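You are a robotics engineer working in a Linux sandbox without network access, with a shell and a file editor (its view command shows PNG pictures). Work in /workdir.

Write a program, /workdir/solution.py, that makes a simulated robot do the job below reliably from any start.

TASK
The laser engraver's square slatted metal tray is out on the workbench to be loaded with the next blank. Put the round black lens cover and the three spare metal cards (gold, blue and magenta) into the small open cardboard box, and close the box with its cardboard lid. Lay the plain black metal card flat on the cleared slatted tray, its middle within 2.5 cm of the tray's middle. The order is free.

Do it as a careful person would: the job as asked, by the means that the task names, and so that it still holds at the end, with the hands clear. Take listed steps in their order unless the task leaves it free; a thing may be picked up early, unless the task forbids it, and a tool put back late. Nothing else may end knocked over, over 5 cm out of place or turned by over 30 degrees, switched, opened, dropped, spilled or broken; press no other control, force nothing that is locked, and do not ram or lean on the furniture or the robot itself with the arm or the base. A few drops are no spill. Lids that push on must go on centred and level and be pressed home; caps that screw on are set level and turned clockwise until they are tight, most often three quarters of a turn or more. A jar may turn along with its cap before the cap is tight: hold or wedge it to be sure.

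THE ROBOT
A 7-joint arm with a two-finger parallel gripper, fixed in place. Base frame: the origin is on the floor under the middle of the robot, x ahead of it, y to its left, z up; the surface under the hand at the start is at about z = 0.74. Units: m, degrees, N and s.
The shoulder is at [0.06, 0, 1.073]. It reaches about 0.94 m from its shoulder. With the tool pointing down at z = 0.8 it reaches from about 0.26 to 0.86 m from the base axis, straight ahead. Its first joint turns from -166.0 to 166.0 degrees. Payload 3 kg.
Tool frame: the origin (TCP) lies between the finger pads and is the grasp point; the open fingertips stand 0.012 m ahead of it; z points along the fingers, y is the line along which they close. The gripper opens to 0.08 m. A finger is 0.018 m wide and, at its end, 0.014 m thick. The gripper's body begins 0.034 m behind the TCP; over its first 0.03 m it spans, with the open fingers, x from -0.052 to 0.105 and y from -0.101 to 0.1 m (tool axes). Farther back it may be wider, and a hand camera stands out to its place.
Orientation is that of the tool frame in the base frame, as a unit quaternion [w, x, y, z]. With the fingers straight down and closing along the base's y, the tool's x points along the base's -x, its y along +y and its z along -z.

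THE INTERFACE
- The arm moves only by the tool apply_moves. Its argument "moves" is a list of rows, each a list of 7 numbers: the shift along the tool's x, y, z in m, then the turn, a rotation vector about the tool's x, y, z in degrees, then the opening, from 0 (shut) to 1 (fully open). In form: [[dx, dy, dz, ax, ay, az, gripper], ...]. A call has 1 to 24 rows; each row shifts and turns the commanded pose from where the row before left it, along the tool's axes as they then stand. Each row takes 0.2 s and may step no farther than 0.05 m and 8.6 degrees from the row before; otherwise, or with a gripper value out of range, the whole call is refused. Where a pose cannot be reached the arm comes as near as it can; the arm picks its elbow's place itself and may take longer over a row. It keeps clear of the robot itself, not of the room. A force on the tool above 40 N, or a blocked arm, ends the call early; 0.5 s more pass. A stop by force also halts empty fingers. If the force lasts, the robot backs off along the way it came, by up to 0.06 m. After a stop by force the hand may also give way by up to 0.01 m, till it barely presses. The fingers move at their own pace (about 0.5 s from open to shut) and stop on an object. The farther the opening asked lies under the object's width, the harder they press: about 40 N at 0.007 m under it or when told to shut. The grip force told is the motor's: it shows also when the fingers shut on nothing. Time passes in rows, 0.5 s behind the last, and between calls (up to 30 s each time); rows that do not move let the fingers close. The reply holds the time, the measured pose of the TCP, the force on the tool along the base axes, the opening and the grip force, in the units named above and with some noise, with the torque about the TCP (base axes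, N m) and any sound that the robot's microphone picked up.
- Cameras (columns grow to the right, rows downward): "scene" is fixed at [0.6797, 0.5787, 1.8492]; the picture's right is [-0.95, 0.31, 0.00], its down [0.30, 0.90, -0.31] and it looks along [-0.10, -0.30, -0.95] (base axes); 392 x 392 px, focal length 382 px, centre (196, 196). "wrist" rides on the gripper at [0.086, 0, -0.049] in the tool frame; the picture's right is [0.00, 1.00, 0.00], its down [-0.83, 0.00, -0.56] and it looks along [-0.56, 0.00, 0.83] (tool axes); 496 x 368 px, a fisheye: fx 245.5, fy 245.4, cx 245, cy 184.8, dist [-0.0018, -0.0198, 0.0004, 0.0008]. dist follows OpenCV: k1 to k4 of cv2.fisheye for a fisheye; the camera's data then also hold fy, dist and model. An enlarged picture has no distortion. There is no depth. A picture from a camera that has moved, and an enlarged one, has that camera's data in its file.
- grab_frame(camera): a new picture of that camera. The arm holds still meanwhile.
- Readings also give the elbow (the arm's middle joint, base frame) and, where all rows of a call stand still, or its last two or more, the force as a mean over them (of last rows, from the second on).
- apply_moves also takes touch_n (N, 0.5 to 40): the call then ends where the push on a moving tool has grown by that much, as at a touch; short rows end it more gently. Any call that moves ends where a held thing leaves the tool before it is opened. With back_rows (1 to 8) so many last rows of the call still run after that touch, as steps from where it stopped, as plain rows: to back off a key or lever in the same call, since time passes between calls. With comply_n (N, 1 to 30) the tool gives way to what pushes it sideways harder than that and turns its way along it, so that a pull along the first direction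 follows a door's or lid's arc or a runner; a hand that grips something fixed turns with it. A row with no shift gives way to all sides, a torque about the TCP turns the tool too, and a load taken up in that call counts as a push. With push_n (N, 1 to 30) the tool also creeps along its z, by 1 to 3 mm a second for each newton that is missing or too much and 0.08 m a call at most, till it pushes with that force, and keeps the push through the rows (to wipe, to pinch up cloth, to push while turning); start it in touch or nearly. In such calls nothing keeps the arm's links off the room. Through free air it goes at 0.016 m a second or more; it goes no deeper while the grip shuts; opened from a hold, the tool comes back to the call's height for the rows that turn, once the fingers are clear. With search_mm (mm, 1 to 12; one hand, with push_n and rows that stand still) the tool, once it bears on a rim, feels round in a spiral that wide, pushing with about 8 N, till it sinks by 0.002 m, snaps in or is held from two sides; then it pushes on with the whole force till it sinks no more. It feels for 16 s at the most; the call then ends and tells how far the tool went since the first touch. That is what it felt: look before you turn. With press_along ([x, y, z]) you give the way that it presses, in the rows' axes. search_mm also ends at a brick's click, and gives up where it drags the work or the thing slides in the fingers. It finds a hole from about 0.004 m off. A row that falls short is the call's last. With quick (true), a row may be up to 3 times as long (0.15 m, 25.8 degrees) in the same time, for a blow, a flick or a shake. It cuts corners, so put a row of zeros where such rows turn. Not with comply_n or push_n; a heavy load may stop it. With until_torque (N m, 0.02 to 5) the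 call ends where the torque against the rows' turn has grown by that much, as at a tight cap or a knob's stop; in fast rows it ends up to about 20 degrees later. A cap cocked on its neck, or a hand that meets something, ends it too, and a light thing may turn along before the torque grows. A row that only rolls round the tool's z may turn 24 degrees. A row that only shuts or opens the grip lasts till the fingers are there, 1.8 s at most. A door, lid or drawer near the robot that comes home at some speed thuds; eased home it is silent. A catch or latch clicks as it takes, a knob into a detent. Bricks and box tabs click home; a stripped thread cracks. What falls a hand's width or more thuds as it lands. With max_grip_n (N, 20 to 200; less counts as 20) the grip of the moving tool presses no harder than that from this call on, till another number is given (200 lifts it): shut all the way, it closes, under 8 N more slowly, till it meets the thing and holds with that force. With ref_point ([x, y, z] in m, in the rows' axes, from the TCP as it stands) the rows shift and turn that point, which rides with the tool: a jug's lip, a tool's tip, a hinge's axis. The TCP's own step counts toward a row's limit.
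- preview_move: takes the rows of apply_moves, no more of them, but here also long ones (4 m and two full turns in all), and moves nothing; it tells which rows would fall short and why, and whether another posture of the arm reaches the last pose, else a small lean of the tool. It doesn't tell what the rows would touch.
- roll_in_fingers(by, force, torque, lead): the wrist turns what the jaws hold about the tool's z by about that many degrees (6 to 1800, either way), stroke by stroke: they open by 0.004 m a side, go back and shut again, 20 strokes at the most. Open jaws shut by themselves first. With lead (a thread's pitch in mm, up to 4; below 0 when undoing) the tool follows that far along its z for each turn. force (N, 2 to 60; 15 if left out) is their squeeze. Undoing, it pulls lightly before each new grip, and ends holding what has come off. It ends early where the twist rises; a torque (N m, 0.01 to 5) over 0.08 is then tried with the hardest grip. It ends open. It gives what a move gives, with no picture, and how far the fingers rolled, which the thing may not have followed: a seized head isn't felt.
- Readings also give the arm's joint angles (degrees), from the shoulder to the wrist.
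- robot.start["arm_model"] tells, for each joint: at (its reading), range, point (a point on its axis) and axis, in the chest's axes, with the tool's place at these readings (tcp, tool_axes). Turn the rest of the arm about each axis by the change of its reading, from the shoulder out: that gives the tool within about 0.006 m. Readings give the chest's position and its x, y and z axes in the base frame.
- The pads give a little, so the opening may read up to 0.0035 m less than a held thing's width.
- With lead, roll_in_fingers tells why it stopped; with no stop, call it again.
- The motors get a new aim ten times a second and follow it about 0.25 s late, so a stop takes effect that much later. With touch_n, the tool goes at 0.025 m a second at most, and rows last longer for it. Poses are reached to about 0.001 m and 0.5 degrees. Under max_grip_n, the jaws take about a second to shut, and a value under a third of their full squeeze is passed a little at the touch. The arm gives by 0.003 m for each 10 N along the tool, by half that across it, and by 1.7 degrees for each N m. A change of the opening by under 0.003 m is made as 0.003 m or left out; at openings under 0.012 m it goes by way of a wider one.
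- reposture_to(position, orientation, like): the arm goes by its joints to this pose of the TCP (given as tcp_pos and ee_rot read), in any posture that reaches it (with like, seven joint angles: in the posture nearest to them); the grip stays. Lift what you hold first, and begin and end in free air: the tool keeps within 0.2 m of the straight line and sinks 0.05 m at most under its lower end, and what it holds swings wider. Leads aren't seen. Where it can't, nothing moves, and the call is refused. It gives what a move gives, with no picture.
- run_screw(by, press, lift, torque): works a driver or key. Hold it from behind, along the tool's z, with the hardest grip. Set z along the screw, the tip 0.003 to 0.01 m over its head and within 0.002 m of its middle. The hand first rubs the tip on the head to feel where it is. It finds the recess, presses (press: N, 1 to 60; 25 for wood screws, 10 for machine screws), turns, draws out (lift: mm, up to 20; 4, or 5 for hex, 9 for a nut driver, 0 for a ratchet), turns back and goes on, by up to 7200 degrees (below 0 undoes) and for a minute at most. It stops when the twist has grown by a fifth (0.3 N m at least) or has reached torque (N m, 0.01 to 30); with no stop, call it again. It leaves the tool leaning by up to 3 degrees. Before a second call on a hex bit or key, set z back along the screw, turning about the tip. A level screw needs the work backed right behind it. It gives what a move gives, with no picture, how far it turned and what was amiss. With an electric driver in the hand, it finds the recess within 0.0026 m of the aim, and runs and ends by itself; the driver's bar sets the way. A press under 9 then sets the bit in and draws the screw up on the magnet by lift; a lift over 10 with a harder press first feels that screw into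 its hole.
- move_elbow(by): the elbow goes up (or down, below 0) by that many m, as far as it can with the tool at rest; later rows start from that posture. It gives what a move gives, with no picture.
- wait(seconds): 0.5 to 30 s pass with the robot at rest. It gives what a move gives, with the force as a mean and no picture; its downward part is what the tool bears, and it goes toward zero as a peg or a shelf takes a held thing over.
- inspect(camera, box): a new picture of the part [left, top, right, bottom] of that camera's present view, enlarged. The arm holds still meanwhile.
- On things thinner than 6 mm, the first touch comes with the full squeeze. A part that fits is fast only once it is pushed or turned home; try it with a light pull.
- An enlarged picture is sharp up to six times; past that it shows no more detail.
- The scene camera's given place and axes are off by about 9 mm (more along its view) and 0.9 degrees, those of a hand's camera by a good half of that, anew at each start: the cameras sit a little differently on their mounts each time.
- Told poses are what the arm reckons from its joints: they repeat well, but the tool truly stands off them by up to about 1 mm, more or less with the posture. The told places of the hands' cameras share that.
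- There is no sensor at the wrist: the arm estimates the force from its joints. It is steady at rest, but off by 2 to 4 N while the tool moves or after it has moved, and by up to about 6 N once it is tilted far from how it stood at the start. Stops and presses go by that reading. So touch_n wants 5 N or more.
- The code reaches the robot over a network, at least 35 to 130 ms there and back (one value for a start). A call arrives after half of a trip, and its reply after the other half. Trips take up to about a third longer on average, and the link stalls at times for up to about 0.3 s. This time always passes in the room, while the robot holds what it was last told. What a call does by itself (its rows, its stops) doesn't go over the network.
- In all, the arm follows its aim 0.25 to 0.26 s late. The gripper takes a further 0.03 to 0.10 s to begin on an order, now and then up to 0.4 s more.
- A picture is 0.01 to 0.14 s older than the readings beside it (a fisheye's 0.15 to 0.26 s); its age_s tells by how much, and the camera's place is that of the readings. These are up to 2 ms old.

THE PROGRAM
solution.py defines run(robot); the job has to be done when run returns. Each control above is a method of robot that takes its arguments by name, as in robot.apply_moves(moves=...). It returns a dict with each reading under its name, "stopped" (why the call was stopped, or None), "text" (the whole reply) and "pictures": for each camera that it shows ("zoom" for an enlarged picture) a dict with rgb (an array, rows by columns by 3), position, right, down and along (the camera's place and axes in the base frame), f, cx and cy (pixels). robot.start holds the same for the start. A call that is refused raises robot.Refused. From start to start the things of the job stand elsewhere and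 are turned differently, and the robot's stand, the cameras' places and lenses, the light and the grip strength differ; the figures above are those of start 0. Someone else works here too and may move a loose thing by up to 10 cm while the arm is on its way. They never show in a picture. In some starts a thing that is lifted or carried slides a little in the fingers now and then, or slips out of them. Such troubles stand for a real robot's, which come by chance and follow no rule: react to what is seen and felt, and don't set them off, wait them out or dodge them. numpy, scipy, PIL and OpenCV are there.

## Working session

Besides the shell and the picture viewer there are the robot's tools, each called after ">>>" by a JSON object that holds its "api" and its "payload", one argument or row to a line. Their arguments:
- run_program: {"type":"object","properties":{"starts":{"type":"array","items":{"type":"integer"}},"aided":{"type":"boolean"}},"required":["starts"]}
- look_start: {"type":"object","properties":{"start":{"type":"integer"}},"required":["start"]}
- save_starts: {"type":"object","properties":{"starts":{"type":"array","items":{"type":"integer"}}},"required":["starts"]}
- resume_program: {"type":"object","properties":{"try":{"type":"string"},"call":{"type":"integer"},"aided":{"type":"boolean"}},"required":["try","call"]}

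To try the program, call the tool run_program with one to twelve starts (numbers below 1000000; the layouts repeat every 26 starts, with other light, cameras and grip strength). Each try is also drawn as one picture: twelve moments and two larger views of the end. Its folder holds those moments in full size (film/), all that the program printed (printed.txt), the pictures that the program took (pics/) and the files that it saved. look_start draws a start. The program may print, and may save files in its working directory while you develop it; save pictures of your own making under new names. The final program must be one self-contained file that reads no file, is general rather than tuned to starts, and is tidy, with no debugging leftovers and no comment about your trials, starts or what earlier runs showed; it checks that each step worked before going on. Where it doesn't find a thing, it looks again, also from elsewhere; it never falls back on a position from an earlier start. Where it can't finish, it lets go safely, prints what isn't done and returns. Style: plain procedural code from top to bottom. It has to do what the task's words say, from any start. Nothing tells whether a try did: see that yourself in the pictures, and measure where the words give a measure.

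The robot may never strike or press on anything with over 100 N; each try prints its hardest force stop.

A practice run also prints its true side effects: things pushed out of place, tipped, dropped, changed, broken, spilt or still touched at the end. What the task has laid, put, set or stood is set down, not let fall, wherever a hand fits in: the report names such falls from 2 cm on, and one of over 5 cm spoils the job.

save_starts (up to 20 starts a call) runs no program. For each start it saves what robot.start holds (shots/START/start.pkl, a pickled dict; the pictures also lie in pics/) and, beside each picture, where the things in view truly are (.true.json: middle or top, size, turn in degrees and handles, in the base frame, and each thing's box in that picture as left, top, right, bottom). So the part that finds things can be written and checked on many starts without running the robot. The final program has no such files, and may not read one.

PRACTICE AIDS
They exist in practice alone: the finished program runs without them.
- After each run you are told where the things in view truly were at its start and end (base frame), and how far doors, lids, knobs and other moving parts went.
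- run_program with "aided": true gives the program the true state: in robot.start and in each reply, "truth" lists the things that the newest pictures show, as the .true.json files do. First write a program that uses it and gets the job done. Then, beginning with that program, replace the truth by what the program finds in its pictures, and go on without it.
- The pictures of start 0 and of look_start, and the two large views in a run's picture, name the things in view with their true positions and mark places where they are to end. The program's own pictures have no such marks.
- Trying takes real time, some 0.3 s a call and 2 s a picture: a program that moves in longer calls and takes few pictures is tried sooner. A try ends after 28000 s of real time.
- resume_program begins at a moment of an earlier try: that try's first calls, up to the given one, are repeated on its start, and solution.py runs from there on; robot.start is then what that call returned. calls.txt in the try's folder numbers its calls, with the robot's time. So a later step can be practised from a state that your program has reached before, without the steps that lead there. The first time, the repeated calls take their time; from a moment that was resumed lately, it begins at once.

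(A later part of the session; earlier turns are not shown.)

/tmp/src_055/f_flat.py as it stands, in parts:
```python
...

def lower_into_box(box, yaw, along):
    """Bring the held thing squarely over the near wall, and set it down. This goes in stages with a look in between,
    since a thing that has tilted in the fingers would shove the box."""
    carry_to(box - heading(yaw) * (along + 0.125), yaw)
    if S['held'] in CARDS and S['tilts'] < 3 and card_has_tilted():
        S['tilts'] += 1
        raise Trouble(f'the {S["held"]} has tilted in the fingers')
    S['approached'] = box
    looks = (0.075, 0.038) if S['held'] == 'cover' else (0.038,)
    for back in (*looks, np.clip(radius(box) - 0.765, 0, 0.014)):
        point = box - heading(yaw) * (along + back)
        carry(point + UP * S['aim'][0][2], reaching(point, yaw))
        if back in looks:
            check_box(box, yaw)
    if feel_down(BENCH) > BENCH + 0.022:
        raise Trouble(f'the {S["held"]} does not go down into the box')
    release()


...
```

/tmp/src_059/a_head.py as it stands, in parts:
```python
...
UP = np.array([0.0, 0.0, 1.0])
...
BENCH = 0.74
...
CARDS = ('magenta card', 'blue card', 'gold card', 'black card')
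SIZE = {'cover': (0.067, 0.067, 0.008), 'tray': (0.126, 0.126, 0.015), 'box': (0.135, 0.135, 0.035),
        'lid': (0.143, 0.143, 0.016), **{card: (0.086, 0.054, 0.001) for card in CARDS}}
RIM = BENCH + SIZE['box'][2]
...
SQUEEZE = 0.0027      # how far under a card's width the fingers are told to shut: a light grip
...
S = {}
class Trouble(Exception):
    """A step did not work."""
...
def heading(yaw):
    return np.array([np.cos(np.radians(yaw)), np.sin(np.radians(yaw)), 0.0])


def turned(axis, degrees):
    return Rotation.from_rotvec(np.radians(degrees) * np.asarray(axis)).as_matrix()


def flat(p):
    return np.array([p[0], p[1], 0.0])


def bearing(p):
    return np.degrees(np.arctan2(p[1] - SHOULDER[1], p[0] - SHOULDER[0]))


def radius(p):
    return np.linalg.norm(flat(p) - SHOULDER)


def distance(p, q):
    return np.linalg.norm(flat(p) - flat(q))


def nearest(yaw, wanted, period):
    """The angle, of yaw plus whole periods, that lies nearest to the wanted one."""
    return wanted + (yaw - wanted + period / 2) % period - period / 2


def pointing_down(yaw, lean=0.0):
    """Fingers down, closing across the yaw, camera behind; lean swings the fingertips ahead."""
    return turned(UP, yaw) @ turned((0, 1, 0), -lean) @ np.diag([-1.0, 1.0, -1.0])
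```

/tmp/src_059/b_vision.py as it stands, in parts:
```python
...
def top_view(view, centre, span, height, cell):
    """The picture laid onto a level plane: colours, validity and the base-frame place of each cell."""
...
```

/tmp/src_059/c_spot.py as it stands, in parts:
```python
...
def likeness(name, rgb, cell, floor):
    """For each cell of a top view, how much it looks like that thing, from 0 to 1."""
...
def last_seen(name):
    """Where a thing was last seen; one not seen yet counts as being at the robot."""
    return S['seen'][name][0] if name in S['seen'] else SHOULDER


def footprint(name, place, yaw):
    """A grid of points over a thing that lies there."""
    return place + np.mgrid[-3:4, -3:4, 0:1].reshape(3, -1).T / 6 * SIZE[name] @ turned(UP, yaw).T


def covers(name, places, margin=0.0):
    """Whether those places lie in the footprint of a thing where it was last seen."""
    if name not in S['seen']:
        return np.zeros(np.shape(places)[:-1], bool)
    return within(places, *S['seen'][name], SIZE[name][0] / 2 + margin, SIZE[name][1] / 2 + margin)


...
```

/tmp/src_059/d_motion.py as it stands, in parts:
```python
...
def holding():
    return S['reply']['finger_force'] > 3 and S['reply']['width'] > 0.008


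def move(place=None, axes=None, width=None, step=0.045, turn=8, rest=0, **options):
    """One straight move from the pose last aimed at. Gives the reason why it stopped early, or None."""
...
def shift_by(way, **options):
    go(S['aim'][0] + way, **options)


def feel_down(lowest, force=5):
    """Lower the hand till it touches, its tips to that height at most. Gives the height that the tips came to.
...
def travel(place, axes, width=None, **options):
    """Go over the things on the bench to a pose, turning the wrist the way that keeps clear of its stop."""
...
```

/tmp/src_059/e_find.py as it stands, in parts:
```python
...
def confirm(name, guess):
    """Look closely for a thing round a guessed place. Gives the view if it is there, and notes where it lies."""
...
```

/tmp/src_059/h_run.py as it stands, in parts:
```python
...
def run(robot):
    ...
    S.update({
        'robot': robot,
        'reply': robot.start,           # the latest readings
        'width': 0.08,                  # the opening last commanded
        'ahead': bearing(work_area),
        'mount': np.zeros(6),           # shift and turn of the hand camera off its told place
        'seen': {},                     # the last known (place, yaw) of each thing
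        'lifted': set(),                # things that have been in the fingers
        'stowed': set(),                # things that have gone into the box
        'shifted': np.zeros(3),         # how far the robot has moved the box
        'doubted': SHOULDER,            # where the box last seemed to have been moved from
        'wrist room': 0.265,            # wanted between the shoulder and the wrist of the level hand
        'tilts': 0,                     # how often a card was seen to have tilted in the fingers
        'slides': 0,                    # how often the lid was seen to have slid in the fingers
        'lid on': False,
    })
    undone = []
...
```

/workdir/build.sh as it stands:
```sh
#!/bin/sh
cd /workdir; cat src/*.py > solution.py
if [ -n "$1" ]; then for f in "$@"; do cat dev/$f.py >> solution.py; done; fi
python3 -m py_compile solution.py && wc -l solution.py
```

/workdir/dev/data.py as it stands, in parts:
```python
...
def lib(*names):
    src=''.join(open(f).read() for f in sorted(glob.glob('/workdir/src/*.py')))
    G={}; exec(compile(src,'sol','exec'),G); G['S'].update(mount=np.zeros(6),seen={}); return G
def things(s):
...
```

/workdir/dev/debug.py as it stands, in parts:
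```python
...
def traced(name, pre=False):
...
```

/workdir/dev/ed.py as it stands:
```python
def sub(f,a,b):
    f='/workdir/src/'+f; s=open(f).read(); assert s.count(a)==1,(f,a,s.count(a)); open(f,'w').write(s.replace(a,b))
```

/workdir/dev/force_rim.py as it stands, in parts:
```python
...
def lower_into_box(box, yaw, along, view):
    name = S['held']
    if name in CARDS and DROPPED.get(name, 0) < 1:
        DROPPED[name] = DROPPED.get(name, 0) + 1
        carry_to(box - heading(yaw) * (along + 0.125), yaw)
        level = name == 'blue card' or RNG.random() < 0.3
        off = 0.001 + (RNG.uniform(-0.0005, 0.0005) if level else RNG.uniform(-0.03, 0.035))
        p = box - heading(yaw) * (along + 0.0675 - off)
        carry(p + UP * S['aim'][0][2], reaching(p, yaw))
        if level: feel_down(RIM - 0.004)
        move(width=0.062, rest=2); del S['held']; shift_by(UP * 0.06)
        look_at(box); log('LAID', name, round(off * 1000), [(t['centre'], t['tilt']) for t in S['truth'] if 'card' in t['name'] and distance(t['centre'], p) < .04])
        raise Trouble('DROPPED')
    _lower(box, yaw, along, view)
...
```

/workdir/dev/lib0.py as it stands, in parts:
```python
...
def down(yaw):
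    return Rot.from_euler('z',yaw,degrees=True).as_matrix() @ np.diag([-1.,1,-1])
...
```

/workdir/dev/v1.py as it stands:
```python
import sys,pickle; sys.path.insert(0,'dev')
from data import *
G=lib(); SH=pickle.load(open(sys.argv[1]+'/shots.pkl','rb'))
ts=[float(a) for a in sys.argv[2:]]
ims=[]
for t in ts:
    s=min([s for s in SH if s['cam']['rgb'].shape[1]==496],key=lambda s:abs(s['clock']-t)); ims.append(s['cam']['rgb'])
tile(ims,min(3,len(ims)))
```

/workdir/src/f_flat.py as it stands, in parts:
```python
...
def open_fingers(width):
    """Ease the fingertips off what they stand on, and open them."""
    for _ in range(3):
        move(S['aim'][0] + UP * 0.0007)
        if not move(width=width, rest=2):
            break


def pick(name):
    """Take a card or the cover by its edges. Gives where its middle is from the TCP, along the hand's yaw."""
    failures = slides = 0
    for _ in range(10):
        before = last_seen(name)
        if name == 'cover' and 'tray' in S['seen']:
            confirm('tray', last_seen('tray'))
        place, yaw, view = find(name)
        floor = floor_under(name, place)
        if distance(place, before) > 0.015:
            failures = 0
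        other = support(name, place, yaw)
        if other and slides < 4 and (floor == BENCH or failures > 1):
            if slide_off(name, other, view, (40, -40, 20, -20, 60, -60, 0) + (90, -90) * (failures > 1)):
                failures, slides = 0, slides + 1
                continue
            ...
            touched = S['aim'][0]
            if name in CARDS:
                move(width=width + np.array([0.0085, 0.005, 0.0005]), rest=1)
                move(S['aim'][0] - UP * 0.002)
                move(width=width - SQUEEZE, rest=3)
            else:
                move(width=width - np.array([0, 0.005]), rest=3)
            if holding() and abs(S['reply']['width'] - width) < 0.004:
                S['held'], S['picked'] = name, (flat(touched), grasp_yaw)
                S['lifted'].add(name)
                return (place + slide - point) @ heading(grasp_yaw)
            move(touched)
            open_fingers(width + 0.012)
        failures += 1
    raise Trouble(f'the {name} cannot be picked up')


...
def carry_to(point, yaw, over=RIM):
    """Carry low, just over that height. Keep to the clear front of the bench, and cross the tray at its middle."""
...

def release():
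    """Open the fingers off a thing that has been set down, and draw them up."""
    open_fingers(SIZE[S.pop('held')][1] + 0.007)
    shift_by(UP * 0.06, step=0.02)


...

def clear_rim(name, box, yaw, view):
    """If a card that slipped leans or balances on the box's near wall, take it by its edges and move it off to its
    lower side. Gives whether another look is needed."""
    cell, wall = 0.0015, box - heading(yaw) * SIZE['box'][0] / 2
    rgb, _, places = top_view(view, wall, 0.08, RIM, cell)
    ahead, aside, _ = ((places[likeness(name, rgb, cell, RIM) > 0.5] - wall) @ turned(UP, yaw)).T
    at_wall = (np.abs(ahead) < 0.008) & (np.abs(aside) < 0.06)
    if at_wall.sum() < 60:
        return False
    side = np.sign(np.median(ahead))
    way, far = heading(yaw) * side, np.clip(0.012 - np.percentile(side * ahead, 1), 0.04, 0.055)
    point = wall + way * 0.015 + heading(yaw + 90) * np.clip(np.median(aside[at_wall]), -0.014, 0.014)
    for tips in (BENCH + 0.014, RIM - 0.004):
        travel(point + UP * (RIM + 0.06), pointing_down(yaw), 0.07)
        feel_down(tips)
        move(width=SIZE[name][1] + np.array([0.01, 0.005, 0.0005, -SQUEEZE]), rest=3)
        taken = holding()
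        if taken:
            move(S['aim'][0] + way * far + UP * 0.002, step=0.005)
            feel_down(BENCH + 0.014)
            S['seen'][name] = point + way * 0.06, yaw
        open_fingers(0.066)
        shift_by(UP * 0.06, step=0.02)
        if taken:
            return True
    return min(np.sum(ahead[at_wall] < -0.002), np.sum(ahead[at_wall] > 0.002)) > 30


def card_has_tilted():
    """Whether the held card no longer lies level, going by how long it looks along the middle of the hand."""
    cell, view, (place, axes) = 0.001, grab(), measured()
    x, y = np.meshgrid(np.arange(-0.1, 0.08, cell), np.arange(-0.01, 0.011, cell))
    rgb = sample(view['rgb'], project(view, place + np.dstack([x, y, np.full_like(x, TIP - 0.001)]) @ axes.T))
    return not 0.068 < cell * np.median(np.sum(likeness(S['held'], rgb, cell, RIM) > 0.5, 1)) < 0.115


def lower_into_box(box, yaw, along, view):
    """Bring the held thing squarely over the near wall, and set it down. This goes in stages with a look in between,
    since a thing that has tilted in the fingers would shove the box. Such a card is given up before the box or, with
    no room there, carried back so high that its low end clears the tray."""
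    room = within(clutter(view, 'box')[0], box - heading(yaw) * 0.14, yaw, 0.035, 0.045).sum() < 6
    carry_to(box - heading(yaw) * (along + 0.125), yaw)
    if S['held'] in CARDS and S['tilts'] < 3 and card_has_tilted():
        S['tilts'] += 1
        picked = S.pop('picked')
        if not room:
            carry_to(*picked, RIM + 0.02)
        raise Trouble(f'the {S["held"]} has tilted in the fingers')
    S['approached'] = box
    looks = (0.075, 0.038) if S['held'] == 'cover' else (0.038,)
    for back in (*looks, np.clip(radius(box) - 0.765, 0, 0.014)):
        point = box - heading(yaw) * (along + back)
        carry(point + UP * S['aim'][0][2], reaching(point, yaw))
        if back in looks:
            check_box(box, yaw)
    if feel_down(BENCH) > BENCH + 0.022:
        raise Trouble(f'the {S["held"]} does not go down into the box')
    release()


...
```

>>> {"api": "run_program", "payload": {
  "starts": [1,4,7,9,14,17],
  "aided": true
}}

```text
start 1: the program ran to its end; ended at 361 s after 257 calls; force stops 0; side effects: none; picture: runs/060_start1/film.png
truly, at the start (base frame, m): black lens cover middle [0.375, 0.516, 0.759], turned -45.0 degrees; small mailing box middle [0.608, 0.509, 0.757], turned -45.0 degrees; metal card middle [0.12, 0.627, 0.74], turned 30.0 degrees; metal card middle [0.517, 0.301, 0.74], turned 62.0 degrees; metal card middle [0.672, 0.19, 0.74], turned 33.0 degrees; mailing box lid middle [0.73, 0.357, 0.748], turned -74.0 degrees; metal card middle [0.172, 0.767, 0.74], turned -45.0 degrees; slatted laser bed top [0.375, 0.516, 0.755], turned -44.0 degrees; slatted aluminium tray middle [0.375, 0.516, 0.747], turned -45.0 degrees
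truly, at the end (base frame, m): black lens cover middle [0.623, 0.529, 0.75], turned -57.0 degrees; small mailing box middle [0.634, 0.537, 0.757], turned -45.0 degrees; metal card middle [0.622, 0.529, 0.754], turned -44.0 degrees; mailing box lid middle [0.73, 0.357, 0.748], turned -74.0 degrees; metal card middle [0.172, 0.767, 0.74], turned -45.0 degrees; slatted laser bed top [0.375, 0.516, 0.755], turned -44.0 degrees; grey spacer middle [0.497, 0.687, 0.748], turned -45.0 degrees; slatted aluminium tray middle [0.375, 0.516, 0.747], turned -45.0 degrees; grey spacer middle [0.539, 0.729, 0.748], turned -45.0 degrees; amber laser shield middle [0.917, 0.599, 1.06], slid to 0.165 (shut 0.0, open 0.165); laser engraver middle [0.939, 0.666, 0.92], turned -45.0 degrees
truly, parts that move: amber laser shield slides from 0 (shut) to 165 (open) mm: 165 at the start, 165 to 165 on the way, 165 at the end

start 4: the program ran to its end; ended at 289 s after 213 calls; force stops 0; side effects: none; picture: runs/060_start4/film.png
truly, at the start (base frame, m): black lens cover middle [0.63, 0.15, 0.759], turned -90.0 degrees; small mailing box middle [0.849, -0.058, 0.757], turned 167.0 degrees; metal card middle [0.74, 0.465, 0.74], turned -167.0 degrees; metal card middle [0.62, 0.033, 0.74], turned -102.0 degrees; metal card middle [0.652, -0.134, 0.74], turned -95.0 degrees; mailing box lid middle [0.71, -0.28, 0.748], turned -33.0 degrees; metal card middle [0.594, 0.369, 0.74], turned -90.0 degrees; slatted laser bed top [0.63, 0.15, 0.755], turned -89.0 degrees; slatted aluminium tray middle [0.63, 0.15, 0.747], turned -90.0 degrees
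truly, at the end (base frame, m): black lens cover middle [0.838, -0.058, 0.75], turned -117.0 degrees; small mailing box middle [0.854, -0.059, 0.757], turned 167.0 degrees; metal card middle [0.874, -0.069, 0.753], turned 77.0 degrees; metal card middle [0.842, -0.057, 0.745], turned -102.0 degrees; mailing box lid middle [0.71, -0.28, 0.748], turned -33.0 degrees; metal card middle [0.594, 0.369, 0.74], turned -90.0 degrees; slatted laser bed top [0.63, 0.15, 0.755], turned -89.0 degrees; grey spacer middle [0.838, 0.183, 0.748], turned -90.0 degrees; slatted aluminium tray middle [0.63, 0.15, 0.747], turned -90.0 degrees; grey spacer middle [0.897, 0.183, 0.748], turned -90.0 degrees; amber laser shield middle [1.072, -0.175, 1.06], slid to 0.165 (shut 0.0, open 0.165); laser engraver middle [1.134, -0.144, 0.92], turned -90.0 degrees
truly, parts that move: amber laser shield slides from 0 (shut) to 165 (open) mm: 165 at the start, 165 to 165 on the way, 165 at the end

start 7: the program ran to its end; ended at 374 s after 260 calls; force stops 0; side effects: none; picture: runs/060_start7/film.png
truly, at the start (base frame, m): black lens cover middle [0.587, -0.304, 0.759], turned -135.0 degrees; small mailing box middle [0.576, -0.579, 0.757], turned -67.0 degrees; metal card middle [0.929, -0.017, 0.74], turned 112.0 degrees; metal card middle [0.426, -0.412, 0.74], turned -167.0 degrees; metal card middle [0.252, -0.614, 0.74], turned 170.0 degrees; mailing box lid middle [0.385, -0.704, 0.748], turned -113.0 degrees; metal card middle [0.807, -0.19, 0.74], turned -135.0 degrees; slatted laser bed top [0.587, -0.304, 0.755], turned -134.0 degrees; slatted aluminium tray middle [0.587, -0.304, 0.747], turned -135.0 degrees
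truly, at the end (base frame, m): black lens cover middle [0.574, -0.568, 0.75], turned -172.0 degrees; small mailing box middle [0.577, -0.58, 0.757], turned -67.0 degrees; metal card middle [0.573, -0.568, 0.754], turned 23.0 degrees; metal card middle [0.574, -0.566, 0.745], turned -157.0 degrees; mailing box lid middle [0.385, -0.704, 0.748], turned -113.0 degrees; metal card middle [0.807, -0.19, 0.74], turned -135.0 degrees; slatted laser bed top [0.587, -0.304, 0.755], turned -134.0 degrees; slatted aluminium tray middle [0.587, -0.304, 0.747], turned -135.0 degrees; grey spacer middle [0.757, -0.427, 0.748], turned -135.0 degrees; grey spacer middle [0.799, -0.469, 0.748], turned -135.0 degrees; amber laser shield middle [0.669, -0.846, 1.06], slid to 0.165 (shut 0.0, open 0.165); laser engraver middle [0.736, -0.868, 0.92], turned -135.0 degrees
truly, parts that move: amber laser shield slides from 0 (shut) to 165 (open) mm: 165 at the start, 165 to 165 on the way, 165 at the end

start 9: the program ran to its end; ended at 356 s after 250 calls; force stops 1, the hardest at 40 N; side effects: none; picture: runs/060_start9/film.png
truly, at the start (base frame, m): black lens cover middle [0.339, 0.339, 0.759], turned -45.0 degrees; small mailing box middle [0.701, 0.38, 0.757], turned -30.0 degrees; metal card middle [0.086, 0.571, 0.74], turned -5.0 degrees; metal card middle [0.495, 0.214, 0.74], turned 155.0 degrees; metal card middle [0.462, 0.095, 0.74], turned -153.0 degrees; mailing box lid middle [0.668, 0.046, 0.748], turned -111.0 degrees; metal card middle [0.256, 0.447, 0.74], turned -45.0 degrees; slatted laser bed top [0.339, 0.339, 0.755], turned -44.0 degrees; slatted aluminium tray middle [0.339, 0.339, 0.747], turned -45.0 degrees; grey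 spacer middle [0.462, 0.51, 0.748], turned -45.0 degrees; grey spacer middle [0.504, 0.552, 0.748], turned -45.0 degrees
truly, at the end (base frame, m): black lens cover middle [0.703, 0.382, 0.75], turned -36.0 degrees; small mailing box middle [0.701, 0.38, 0.757], turned -30.0 degrees; metal card middle [0.7, 0.378, 0.754], turned -30.0 degrees; metal card middle [0.701, 0.382, 0.745], turned -30.0 degrees; mailing box lid middle [0.668, 0.046, 0.748], turned -111.0 degrees; metal card middle [0.256, 0.447, 0.74], turned -45.0 degrees; slatted laser bed top [0.339, 0.339, 0.755], turned -44.0 degrees; amber laser shield middle [0.882, 0.422, 1.06], slid to 0.165 (shut 0.0, open 0.165); grey spacer middle [0.462, 0.51, 0.748], turned -45.0 degrees; grey spacer middle [0.504, 0.552, 0.748], turned -45.0 degrees; laser engraver middle [0.904, 0.489, 0.92], turned -45.0 degrees; slatted aluminium tray middle [0.339, 0.339, 0.747], turned -45.0 degrees
truly, parts that move: amber laser shield slides from 0 (shut) to 165 (open) mm: 165 at the start, 165 to 165 on the way, 165 at the end

start 14: the program ran to its end; ended at 357 s after 244 calls; force stops 0; side effects: none; picture: runs/060_start14/film.png
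truly, at the start (base frame, m): black lens cover middle [0.339, 0.552, 0.759], turned -45.0 degrees; small mailing box middle [0.63, 0.557, 0.757], turned 24.0 degrees; metal card middle [0.038, 0.851, 0.74], turned 101.0 degrees; metal card middle [0.468, 0.413, 0.74], turned 42.0 degrees; metal card middle [0.54, 0.28, 0.74], turned 121.0 degrees; mailing box lid middle [0.715, 0.279, 0.748], turned -49.0 degrees; metal card middle [0.203, 0.704, 0.74], turned -45.0 degrees; slatted laser bed top [0.339, 0.552, 0.755], turned -44.0 degrees; slatted aluminium tray middle [0.339, 0.552, 0.747], turned -45.0 degrees
truly, at the end (base frame, m): black lens cover middle [0.622, 0.545, 0.75], turned -84.0 degrees; small mailing box middle [0.632, 0.553, 0.757], turned 25.0 degrees; metal card middle [0.62, 0.544, 0.754], turned 115.0 degrees; metal card middle [0.619, 0.548, 0.744], turned -66.0 degrees; metal card middle [0.622, 0.548, 0.745], turned 114.0 degrees; mailing box lid middle [0.715, 0.279, 0.748], turned -49.0 degrees; metal card middle [0.203, 0.704, 0.74], turned -45.0 degrees; slatted laser bed top [0.339, 0.552, 0.755], turned -44.0 degrees; grey spacer middle [0.462, 0.722, 0.748], turned -45.0 degrees; slatted aluminium tray middle [0.339, 0.552, 0.747], turned -45.0 degrees; grey spacer middle [0.504, 0.764, 0.748], turned -45.0 degrees; amber laser shield middle [0.881, 0.634, 1.06], slid to 0.165 (shut 0.0, open 0.165); laser engraver middle [0.903, 0.701, 0.92], turned -45.0 degrees
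truly, parts that move: amber laser shield slides from 0 (shut) to 165 (open) mm: 165 at the start, 165 to 165 on the way, 165 at the end

start 17: the program ran to its end; ended at 626 s after 434 calls; force stops 1, the hardest at 40 N; side effects: box lid on the floor; picture: runs/060_start17/film.png
truly, at the start (base frame, m): black lens cover middle [0.41, 0.552, 0.759], turned -45.0 degrees; small mailing box middle [0.803, 0.389, 0.757], turned 39.0 degrees; metal card middle [0.063, 0.776, 0.74], turned 123.0 degrees; metal card middle [0.465, 0.451, 0.74], turned -35.0 degrees; metal card middle [0.6, 0.323, 0.74], turned 108.0 degrees; mailing box lid middle [0.679, 0.203, 0.748], turned 139.0 degrees; metal card middle [0.33, 0.629, 0.74], turned -45.0 degrees; slatted laser bed top [0.41, 0.552, 0.755], turned -44.0 degrees; slatted aluminium tray middle [0.41, 0.552, 0.747], turned -45.0 degrees
truly, at the end (base frame, m): black lens cover middle [0.765, 0.36, 0.75], turned -61.0 degrees; small mailing box middle [0.775, 0.368, 0.757], turned 41.0 degrees; metal card middle [0.785, 0.389, 0.754], turned 131.0 degrees; metal card middle [0.764, 0.359, 0.745], turned 131.0 degrees; mailing box lid middle [0.526, 0.125, 0.008], turned 122.0 degrees; metal card middle [0.33, 0.629, 0.74], turned -45.0 degrees; slatted laser bed top [0.41, 0.552, 0.755], turned -44.0 degrees; amber laser shield middle [0.952, 0.634, 1.06], slid to 0.165 (shut 0.0, open 0.165); slatted aluminium tray middle [0.41, 0.552, 0.747], turned -45.0 degrees
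truly, parts that move: amber laser shield slides from 0 (shut) to 165 (open) mm: 165 at the start, 165 to 165 on the way, 165 at the end
```

```bash
cd /workdir && for s in 1 4 7 9 14 17; do echo == $s; grep 'LAID\|FINAL\|clear_rim\|Trying' runs/060_start$s/log.txt | grep -v DROPPED | sed 's/clear_rim \[.*->/rim/' | cut -c1-170; done
```

```text
== 1
 58.8   LAID magenta card 7 [([0.577, 0.481, 0.764], 27)]
 77.5   rim True
 79.9   rim False
114.5   LAID blue card 1 [([0.556, 0.458, 0.74], 0)]
115.8   rim False
229.1   LAID gold card -27 [([0.564, 0.464, 0.759], 26)]
248.2   rim True
250.6   rim False
304.5  Trying again: the arm stopped in row 3: the held thing left the tool; the commanded pose is now the measured one
326.9   rim True
329.3   rim False
361.2  FINAL [('(-15,2,750)', 0), ('(-16,3,754)', 0), ('(-8,4,744)', 0), ('(-16,3,745)', 0)]
== 4
 52.9   LAID magenta card 35 [([0.818, -0.052, 0.761], 23)]
 70.5   rim True
 72.7   rim False
100.7   LAID blue card 1 [([0.757, -0.04, 0.761], 28)]
118.5   rim True
120.7   rim False
232.4   LAID gold card 4 [([0.787, -0.046, 0.775], 0)]
265.6   rim True
284.7   rim True
287.0   rim False
288.6  FINAL [('(-16,-0,750)', 0), ('(22,-3,753)', 11), ('(5,-0,744)', 0), ('(-12,1,745)', 0)]
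== 7
 57.7   LAID magenta card 2 [([0.552, -0.518, 0.775], 0)]
 91.1   rim True
120.6   rim False
167.3   LAID blue card 1 [([0.552, -0.518, 0.775], 0)]
201.3   rim True
230.4   rim False
319.8   LAID gold card -19 [([0.542, -0.494, 0.762], 30)]
338.1   rim True
340.5   rim False
373.5  FINAL [('(-11,1,750)', 0), ('(-11,0,754)', 0), ('(-13,2,744)', 0), ('(-13,2,745)', 0)]
== 9
 57.3   LAID magenta card -15 [([0.651, 0.298, 0.761], 28)]
 75.8   rim True
 78.3   rim False
 97.1  Trying again: the arm stopped in row 3: the held thing left the tool; the commanded pose is now the measured one
102.3   rim False
169.3   LAID blue card 1 [([0.665, 0.324, 0.775], 0)]
202.9   rim True
205.4   rim False
296.2  Trying again: the arm stopped in row 11: the held thing left the tool; the commanded pose is now the measured one
302.3   rim False
355.9  FINAL [('(3,-2,750)', 0), ('(-2,-2,754)', 0), ('(2,-1,744)', 0), ('(2,-1,745)', 0)]
== 14
 60.8   LAID magenta card -23 [([0.541, 0.513, 0.76], 27)]
 79.4   rim True
 82.0   rim False
145.2   LAID blue card 1 [([0.573, 0.525, 0.775], 0)]
180.0   rim True
209.8   rim False
302.0   LAID gold card -3 [([0.55, 0.515, 0.762], 30)]
321.2   rim True
323.6   rim False
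357.0  FINAL [('(-12,-2,750)', 0), ('(-14,-2,754)', 0), ('(-13,2,744)', 0), ('(-10,1,745)', 0)]
== 17
 87.2   LAID magenta card 17 [([0.737, 0.337, 0.763], 26)]
106.9   rim True
109.5   rim False
138.0   LAID blue card 1 [([0.71, 0.314, 0.773], 22)]
157.0   rim True
159.4   rim False
182.3  Trying again: the blue card has tilted in the fingers
193.3   rim False
216.0  Trying again: the blue card has tilted in the fingers
226.5   rim False
249.9  Trying again: the blue card has tilted in the fingers
262.1   rim False
282.8  Trying again: the box is not where it was
315.4   rim False
341.1  Trying again: the box is not where it was
375.1   rim False
582.5   LAID gold card 3 [([0.729, 0.331, 0.77], 21)]
602.3   rim True
622.1   rim True
624.6   rim False
626.3  FINAL [('(-12,-1,750)', 0), ('(22,8,754)', 11), ('(2,-0,744)', 0), ('(-14,-1,745)', 0)]
```

```bash
cd /workdir && awk '$1>157 && $1<330' runs/060_start17/log.txt | grep -v 'ERR box\|spot box\|free_hand \[' | cut -c1-190 | head -90
```

```text
159.4   fit_standing [box [V] (762,358,0) 40] -> [(767,362,0) 39.46 1]
159.4   clear_rim [blue card (767,362,0) 39.46 V] -> False
159.4   spot blue card [1.342e-16 (784,325,0) 86] 0.00
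159.4   pick [blue card]
161.8    spot blue card [0.7818 (670,287,0) 46] 0.00
161.8    ERR blue card (-1,3) 3.0
161.8    plan_grasp [blue card (670,287,0) 46 V] -> [(0,0,0) (670,287,0) 46]
169.7    feel_down [0.752] -> 0.7513
173.3    grip 0.0533 12.4
177.8   card_has_tilted [] -> True
182.3  stow RAISED Trouble('the blue card has tilted in the fingers')
182.3  Trying again: the blue card has tilted in the fingers
187.2   feel_down [0.736] -> 0.7487
190.9  stow [blue card]
193.3   fit_standing [box [V] (763,358,0) 40] -> [(767,362,0) 39.42 1]
193.3   clear_rim [blue card (767,362,0) 39.42 V] -> False
193.3   spot blue card [1.228e-16 (770,323,0) 0] 0.00
193.3   pick [blue card]
195.4    spot blue card [0.7952 (666,286,0) 50] 0.00
195.4    ERR blue card (-4,-0) 3.0
195.4    plan_grasp [blue card (666,286,0) 50 V] -> [(0,0,0) (666,286,0) 50]
203.5    feel_down [0.752] -> 0.7519
207.1    grip 0.0533 12.6
211.6   card_has_tilted [] -> True
216.0  stow RAISED Trouble('the blue card has tilted in the fingers')
216.0  Trying again: the blue card has tilted in the fingers
220.9   feel_down [0.736] -> 0.7496
224.1  stow [blue card]
226.5   fit_standing [box [V] (763,358,0) 40] -> [(767,362,0) 39.38 1]
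226.5   clear_rim [blue card (767,362,0) 39.38 V] -> False
226.5   spot blue card [1.667e-16 (788,317,0) 86] 0.00
226.5   pick [blue card]
228.7    spot blue card [0.7956 (661,282,0) 54] 0.00
228.7    ERR blue card (-8,-7) 4.0
228.7    plan_grasp [blue card (661,282,0) 54 V] -> [(0,0,0) (661,282,0) 54]
236.8    feel_down [0.752] -> 0.7515
240.5    grip 0.0533 14.6
245.1   card_has_tilted [] -> True
249.9  stow RAISED Trouble('the blue card has tilted in the fingers')
249.9  Trying again: the blue card has tilted in the fingers
256.0   feel_down [0.736] -> 0.7493
259.5  stow [blue card]
262.1   fit_standing [box [V] (762,358,0) 40] -> [(767,362,0) 39.4 1]
262.1   clear_rim [blue card (767,362,0) 39.4 V] -> False
262.1   spot blue card [1.21e-16 (781,324,0) 86] 0.00
262.1   pick [blue card]
264.3    spot blue card [0.7919 (662,288,0) 58] 0.00
264.3    ERR blue card (-6,-2) 5.0
264.3    plan_grasp [blue card (662,288,0) 58 V] -> [(0,0,0) (662,288,0) 58]
272.4    feel_down [0.752] -> 0.7511
276.1    grip 0.0533 14.5
282.8   fit_standing [box [V] (767,362,0) 39.4] -> [(767,362,0) 39.4 0]
282.8  stow RAISED Trouble('the box is not where it was')
282.8  Trying again: the box is not where it was
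291.5   feel_down [0.736] -> 0.7493
295.3  stow [blue card]
298.1   fit_standing [box [V] (815,404,0) 40] -> [(828,414,0) 39.62 1]
299.6   fit_standing [box [V] (816,403,0) 40] -> [(828,414,0) 39.6 1]
299.6   shove [(778,372,0) 219.6 0.763 (717,322,0)]
306.7    feel_down [0.763] -> 0.7628
315.4   fit_standing [box [V] (763,357,0) 42] -> [(766,362,0) 40.49 1]
315.4   clear_rim [blue card (766,362,0) 40.49 V] -> False
315.4   spot blue card [1.359e-16 (768,323,0) 86] 0.00
315.4   pick [blue card]
317.6    spot blue card [0.8011 (659,289,0) 62] 0.00
317.6    ERR blue card (-8,-6) 4.0
317.6    plan_grasp [blue card (659,289,0) 62 V] -> [(0,0,0) (659,289,0) 62]
325.8    feel_down [0.752] -> 0.7507
```

View /workdir/runs/060_start17/film.png

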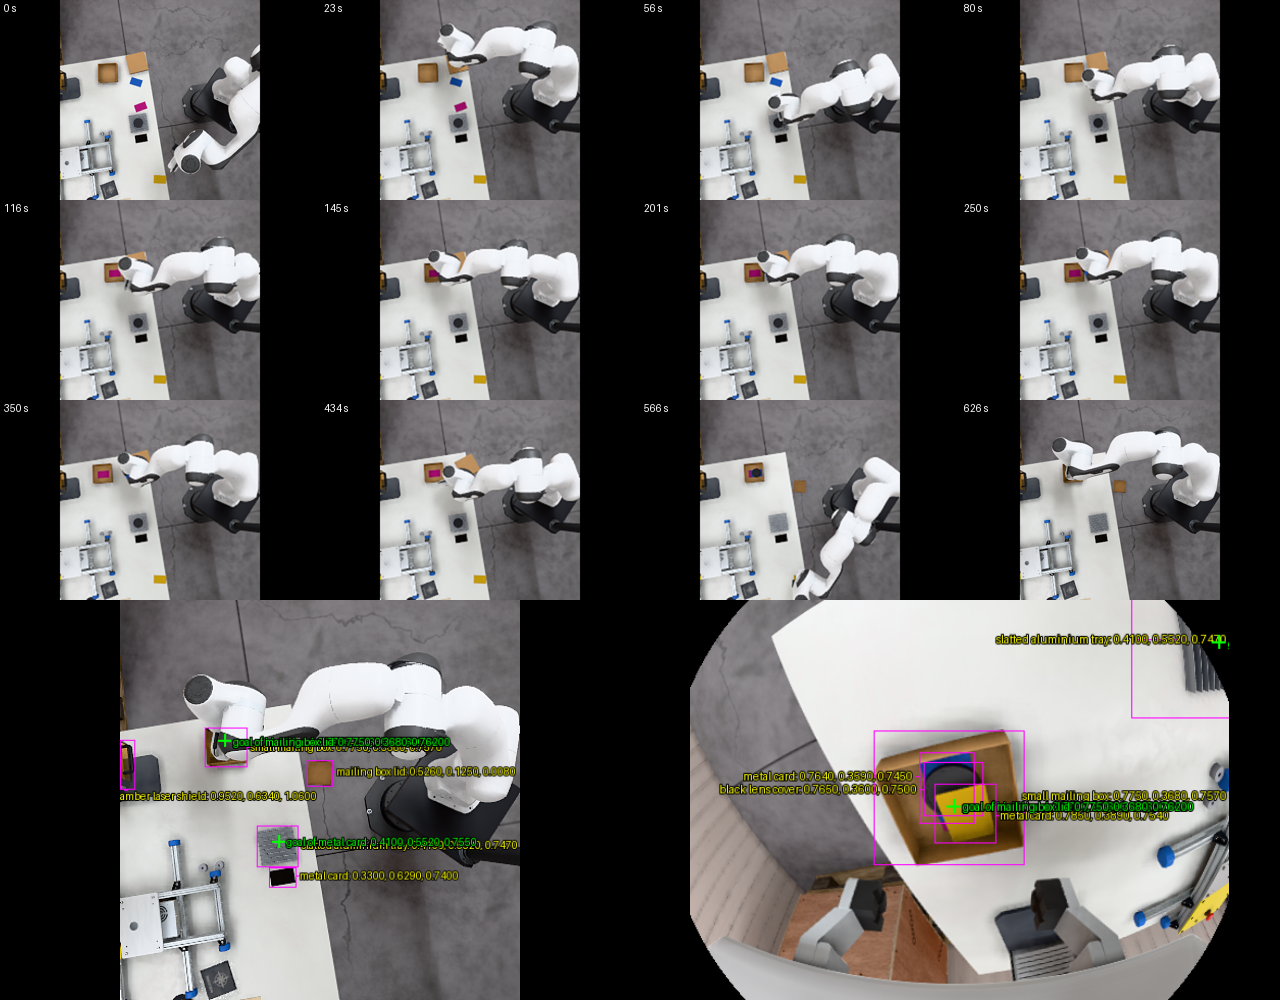

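```bash
cd /workdir && awk '$1>330 && $1<520' runs/060_start17/log.txt | grep -v 'ERR box\|spot box\|free_hand \[\|fit_standing .box' | cut -c1-150 | head -70; python3 dev/v1.py runs/060_start17 138 161.8 177.8 378 400 440
```

```text
334.2    grip 0.0533 10.5
341.1  stow RAISED Trouble('the box is not where it was')
341.1  Trying again: the box is not where it was
351.1   feel_down [0.736] -> 0.7487
354.8  stow [blue card]
359.4   shove [(780,375,0) 220.6 0.763 (717,321,0)]
366.2    feel_down [0.763] -> 0.7635
375.1   clear_rim [blue card (766,364,0) 41.19 V] -> False
375.1   spot blue card [1.579e-16 (801,334,0) 126] 0.00
375.1   pick [blue card]
377.3    spot blue card [0.8122 (659,296,0) 68] 0.00
377.3    spot blue card [0.8229 (670,302,0) 70] 0.00
377.3    ERR blue card (5,3) 8.0
377.3    plan_grasp [blue card (670,302,0) 70 V] -> [(0,0,0) (670,302,0) 70]
385.9    feel_down [0.752] -> 0.7521
389.6    grip 0.0512 0.1
396.4    spot blue card [0.8258 (659,296,0) 68] 0.00
396.4    spot blue card [0.8343 (668,299,0) 68] 0.00
396.4    ERR blue card (3,1) 5.0
396.4    plan_grasp [blue card (668,299,0) 68 V] -> [(0,0,0) (668,299,0) 68]
405.0    feel_down [0.752] -> 0.7518
408.8    grip 0.0512 0.0
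415.2    spot blue card [0.8249 (661,297,0) 68] 0.00
415.2    spot blue card [0.834 (670,300,0) 70] 0.00
415.2    ERR blue card (4,2) 7.0
415.2     drag [(663,335,0) 0.74 (-80,0,0) -40.29 0]
425.5      feel_down [0.736] -> 0.7455
438.6     spot lid [0.9538 (599,180,0) 64] 0.32
438.6     fit_standing [lid [V] (599,180,0) 64] -> [(599,180,0) 64.25 0.9265]
440.4     spot lid [0.9324 (598,180,0) 64] 0.21
440.4     fit_standing [lid [V] (598,180,0) 64] -> [(599,181,0) 64.27 0.9085]
440.4     ERR lid (-2,1) 0.3
440.4    slide_off [blue card lid V [40 -40 20 -20 60 -60 0 90 -90]] -> True
442.5    spot blue card [0.8309 (591,301,0) 70] 0.00
442.5    ERR blue card (4,3) 7.0
442.5     drag [(603,335,0) 0.74 (32,14,0) 64.27 0]
451.1      feel_down [0.736] -> 0.7428
455.1      STOP stopped in row 12: the force on the tool passed its limit at 40 N (the readings are from after the stop); the commanded pose is now th
459.1     spot lid [0.9488 (596,179,0) 64] 0.21
459.1     fit_standing [lid [V] (596,179,0) 64] -> [(599,180,0) 64.25 0.9155]
459.1     ERR lid (-2,0) 0.3
459.1    slide_off [blue card lid V [40 -40 20 -20 60 -60 0]] -> True
461.2    spot blue card [0.8575 (601,303,0) 68] 0.00
461.2    ERR blue card (3,0) 4.0
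461.2     drag [(614,337,0) 0.74 (15,32,0) 64.25 0]
469.6      feel_down [0.736] -> 0.743
477.9     spot lid [0.06212 (494,176,0) 30] 0.06
477.9     confirm FAILED lid (599,180,0)
477.9    slide_off [blue card lid V [40 -40 20 -20 60 -60 0]] -> True
480.1    spot blue card [0.9631 (610,326,0) 64] 0.00
480.1    ERR blue card (-1,1) 0.0
480.1    plan_grasp [blue card (610,326,0) 64 V] -> [(0,0,0) (610,326,0) 64]
488.7    feel_down [0.736] -> 0.7399
492.5    grip 0.0533 13.5
504.8   feel_down [0.74] -> 0.7447
508.4  stow [blue card]
510.9   spot blue card [0.9192 (756,355,0) 42] 0.00
510.9  stow [cover]
512.6   spot cover [0.004391 (777,339,0) 0] 0.00
512.6   pick [cover]
515.9    spot tray [0.755 (404,551,0) 46] 0.32
515.9    ERR tray (-6,-1) 1.0
517.5    spot cover [0.7323 (408,553,0) 0] 0.33
517.5    ERR cover (-2,1) -45.0
517.5    plan_grasp [cover (408,553,0) 0 V] -> [(0,0,0) (408,553,0) 57.82]
```

View /tmp/a.png

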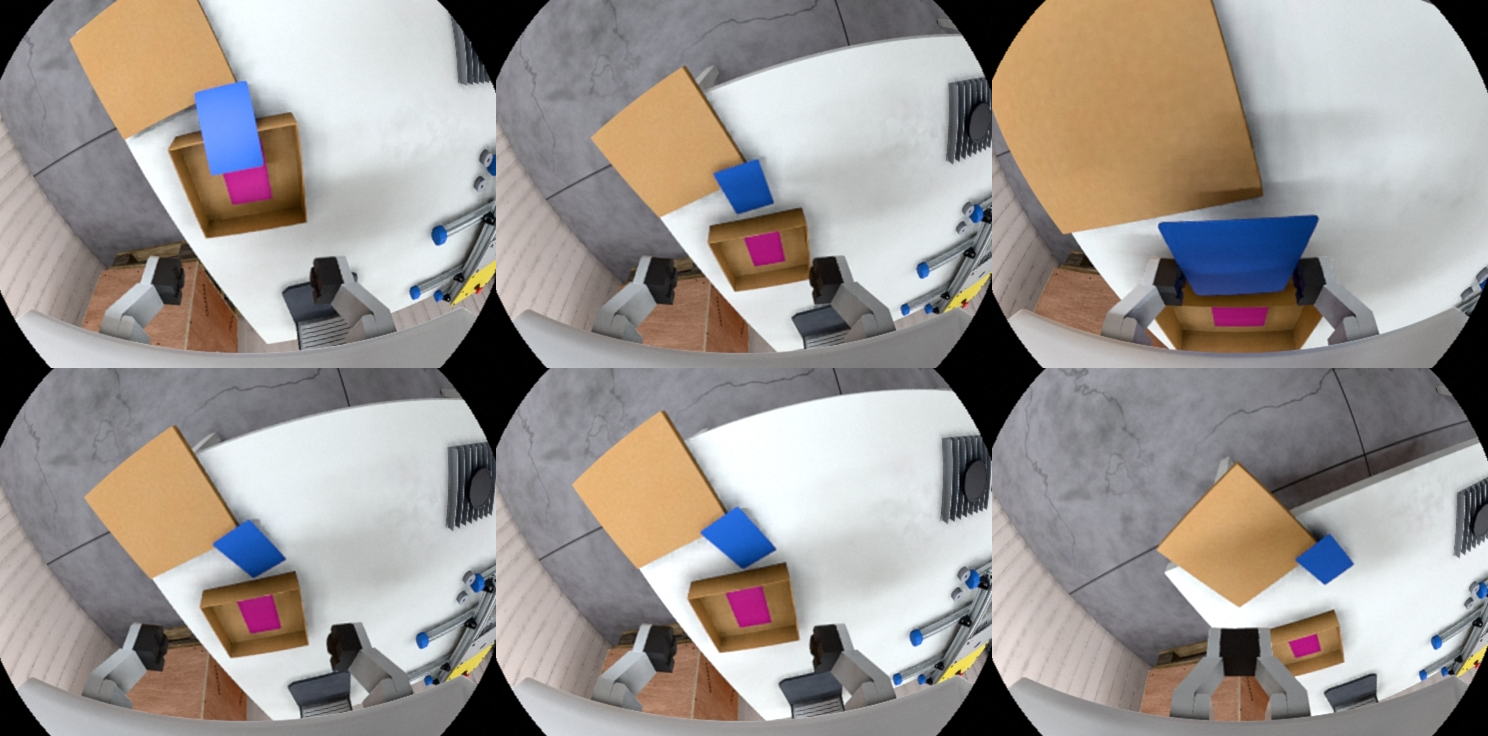

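```bash
cd /workdir && python3 - <<'EOF'
import sys
sys.path.insert(0,'dev')
from ed import sub
sub('f_flat.py','''        if name == 'cover' and 'tray' in S['seen']:
            confirm('tray', last_seen('tray'))
''','''        for other in ('tray', 'lid'):
            if covers(other, before, 0.06) and (name == 'cover' or name in S['lifted']):
                confirm(other, last_seen(other))
''')
sub('f_flat.py','''                S['held'], S['picked'] = name, (flat(touched), grasp_yaw)
                S['lifted'].add(name)
''','''                S['held'], S['picked'] = name, (flat(touched), grasp_yaw)
                if name in CARDS and name not in S['lifted']:
                    S['bare'].append((place, grasp_yaw))
                S['lifted'].add(name)
''')
sub('f_flat.py','''def release():
''','''def carry_aside(along):
    """Take a tilted card to the nearest place that a card has left bare, so high that its low end clears the lid and
    the tray. Set down there, it comes level again."""
    S.pop('picked', None)
    place, yaw = min(S['bare'], key=lambda bare: distance(bare[0], S['aim'][0]))
    carry_to(place - heading(yaw) * along, yaw, RIM + 0.02)


def release():
''')
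s=open('src/f_flat.py').read()
old=s[s.index('def clear_rim'):s.index('def card_has_tilted')]
new='''def clear_rim(name, box, yaw, view):
    """If a card that slipped leans or balances on the box's near wall, take it by its edges and move it off to its
    lower side: into the box, or aside. Gives whether another look is needed."""
    cell, wall = 0.0015, box - heading(yaw) * SIZE['box'][0] / 2
    rgb, _, places = top_view(view, wall, 0.08, RIM, cell)
    ahead, aside, _ = ((places[likeness(name, rgb, cell, RIM) > 0.5] - wall) @ turned(UP, yaw)).T
    at_wall = (np.abs(ahead) < 0.008) & (np.abs(aside) < 0.06)
    if at_wall.sum() < 60:
        return False
    inward = np.copysign(0.015, np.median(ahead))
    point = wall + heading(yaw) * inward + heading(yaw + 90) * np.clip(np.median(aside[at_wall]), -0.014, 0.014)
    for tips in (BENCH + 0.014, RIM - 0.004):
        travel(point + UP * (RIM + 0.06), pointing_down(yaw), 0.07)
        feel_down(tips)
        move(width=SIZE[name][1] + np.array([0.01, 0.005, 0.0005, -SQUEEZE]), rest=3)
        if holding():
            break
        open_fingers(0.066)
        shift_by(UP * 0.06, step=0.02)
    else:
        return min(np.sum(ahead[at_wall] < -0.002), np.sum(ahead[at_wall] > 0.002)) > 30
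    S['held'] = name
    S.pop('picked', None)
    if inward < 0:
        carry_aside(np.median(ahead) - inward)
    else:
        overhang = -np.percentile(ahead, 1)
        move(S['aim'][0] + heading(yaw) * np.clip(overhang + 0.012, 0.04, 0.055) + UP * 0.002, step=0.005)
        feel_down(BENCH + 0.014)
        release()
    return True


'''
sub('f_flat.py',old,new)
s=open('src/f_flat.py').read()
old=s[s.index('def lower_into_box'):s.index("    S['approached'] = box")]
new='''def lower_into_box(box, yaw, along):
    """Bring the held thing squarely over the near wall, and set it down. This goes in stages with a look in between,
    since a thing that has tilted in the fingers would shove the box."""
    carry_to(box - heading(yaw) * (along + 0.125), yaw)
    if S['held'] in CARDS and S['tilts'] < 4 and card_has_tilted():
        S['tilts'] += 1
        carry_aside(along)
        raise Trouble(f'the {S["held"]} has tilted in the fingers')
'''
sub('f_flat.py',old,new)
sub('f_flat.py', 'lower_into_box(box, yaw, along, view)\n', 'lower_into_box(box, yaw, along)\n')
sub('h_run.py', """        'stowed': set(), """, """        'bare': [],                     # the (place, yaw) from which each card was first taken
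        'stowed': set(), """)
s=open('dev/force_rim.py').read().replace('along, view)','along)')
open('dev/force_rim.py','w').write(s)
EOF
grep -n "picked" src/*.py; sed -n '/^def pick/,/^def carry(/p' src/f_flat.py
```

```text
src/a_head.py:25:# inward normal and the offset of the bench's front edge; held, what is in the fingers; picked, where that was taken;
src/f_flat.py:125:                S['held'], S['picked'] = name, (flat(touched), grasp_yaw)
src/f_flat.py:133:    raise Trouble(f'the {name} cannot be picked up')
src/f_flat.py:161:    S.pop('picked', None)
src/f_flat.py:240:    S.pop('picked', None)
src/g_lid.py:136:    S.update(held='lid', picked=(point, axes), grip=(pinch_point(corner), hand_axes), pinched=S['reply']['width'])
src/h_run.py:4:    """Set down whatever is still held: where it was picked up or, if that place is given up, right below."""
src/h_run.py:7:        if holding() and 'picked' in S:
src/h_run.py:8:            put_lid_back(*S.pop('picked'))
src/h_run.py:14:        if holding() and 'picked' in S:
src/h_run.py:15:            carry_to(*S.pop('picked'))
def pick(name):
    """Take a card or the cover by its edges. Gives where its middle is from the TCP, along the hand's yaw."""
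    failures = slides = 0
    for _ in range(10):
        before = last_seen(name)
        for other in ('tray', 'lid'):
            if covers(other, before, 0.06) and (name == 'cover' or name in S['lifted']):
                confirm(other, last_seen(other))
        place, yaw, view = find(name)
        floor = floor_under(name, place)
        if distance(place, before) > 0.015:
            failures = 0
        other = support(name, place, yaw)
        if other and slides < 4 and (floor == BENCH or failures > 1):
            if slide_off(name, other, view, (40, -40, 20, -20, 60, -60, 0) + (90, -90) * (failures > 1)):
                failures, slides = 0, slides + 1
                continue
        slide, point, grasp_yaw = plan_grasp(name, place, yaw, view, must_slide=failures == 3)
        if slide.any() and (slides < 4 or radius(point) > REACH):
            within_reach = place - heading(bearing(place)) * np.clip(radius(place) - 0.8, 0, 0.018)
            drag(within_reach, floor + SIZE[name][2], slide, bearing(place))
            S['seen'][name] = place + slide, yaw
            failures, slides = 0, slides + 1
            continue
        width = SIZE[name][1]
        travel(point - slide + UP * (floor + 0.065), pointing_down(grasp_yaw, 1), width + 0.012)
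        if feel_down(floor - 0.004) < floor + 0.005:
            touched = S['aim'][0]
            if name in CARDS:
                move(width=width + np.array([0.0085, 0.005, 0.0005]), rest=1)
                move(S['aim'][0] - UP * 0.002)
                move(width=width - SQUEEZE, rest=3)
            else:
                move(width=width - np.array([0, 0.005]), rest=3)
            if holding() and abs(S['reply']['width'] - width) < 0.004:
                S['held'], S['picked'] = name, (flat(touched), grasp_yaw)
                if name in CARDS and name not in S['lifted']:
                    S['bare'].append((place, grasp_yaw))
                S['lifted'].add(name)
                return (place + slide - point) @ heading(grasp_yaw)
            move(touched)
            open_fingers(width + 0.012)
        failures += 1
    raise Trouble(f'the {name} cannot be picked up')


def carry(place, axes=None):
```

```bash
cd /workdir && python3 - <<'EOF'
s=open('dev/force_rim.py').read()
s=s.replace("level = name == 'blue card' or RNG.random() < 0.3","level = RNG.random() < 0.15").replace("RNG.uniform(-0.03, 0.035)","RNG.uniform(-0.065, 0.008)").replace("DROPPED.get(name, 0) < 1","DROPPED.get(name, 0) < 2")
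s+="traced('carry_aside', True)\n"
open('dev/force_rim.py','w').write(s)
EOF
./build.sh debug force_rim; python3 - <<'EOF'
import sys; sys.path.insert(0,'/workdir/dev')
from data import *
G=lib(); globals().update({k:v for k,v in G.items() if not k.startswith('__')})
out=[]
for s in range(26):
    try: T,ta=things(s)
    except Exception as e: continue
    b,y=T['box']; y=nearest(y,bearing(b),90)
    if radius(b)>0.805: b=b-heading(y)*(radius(b)-0.795)
    S['seen']={'lid':T['lid'],'tray':T['tray']}
    F=footprint('blue card',b-heading(y)*0.125,y)
    out.append((s,int(covers('lid',F,0.01).sum()),int(covers('tray',F,0.01).sum())))
print([o for o in out if o[1] or o[2]])
EOF
```

```text
1328 solution.py
[(12, 18, 0), (17, 31, 0)]
```

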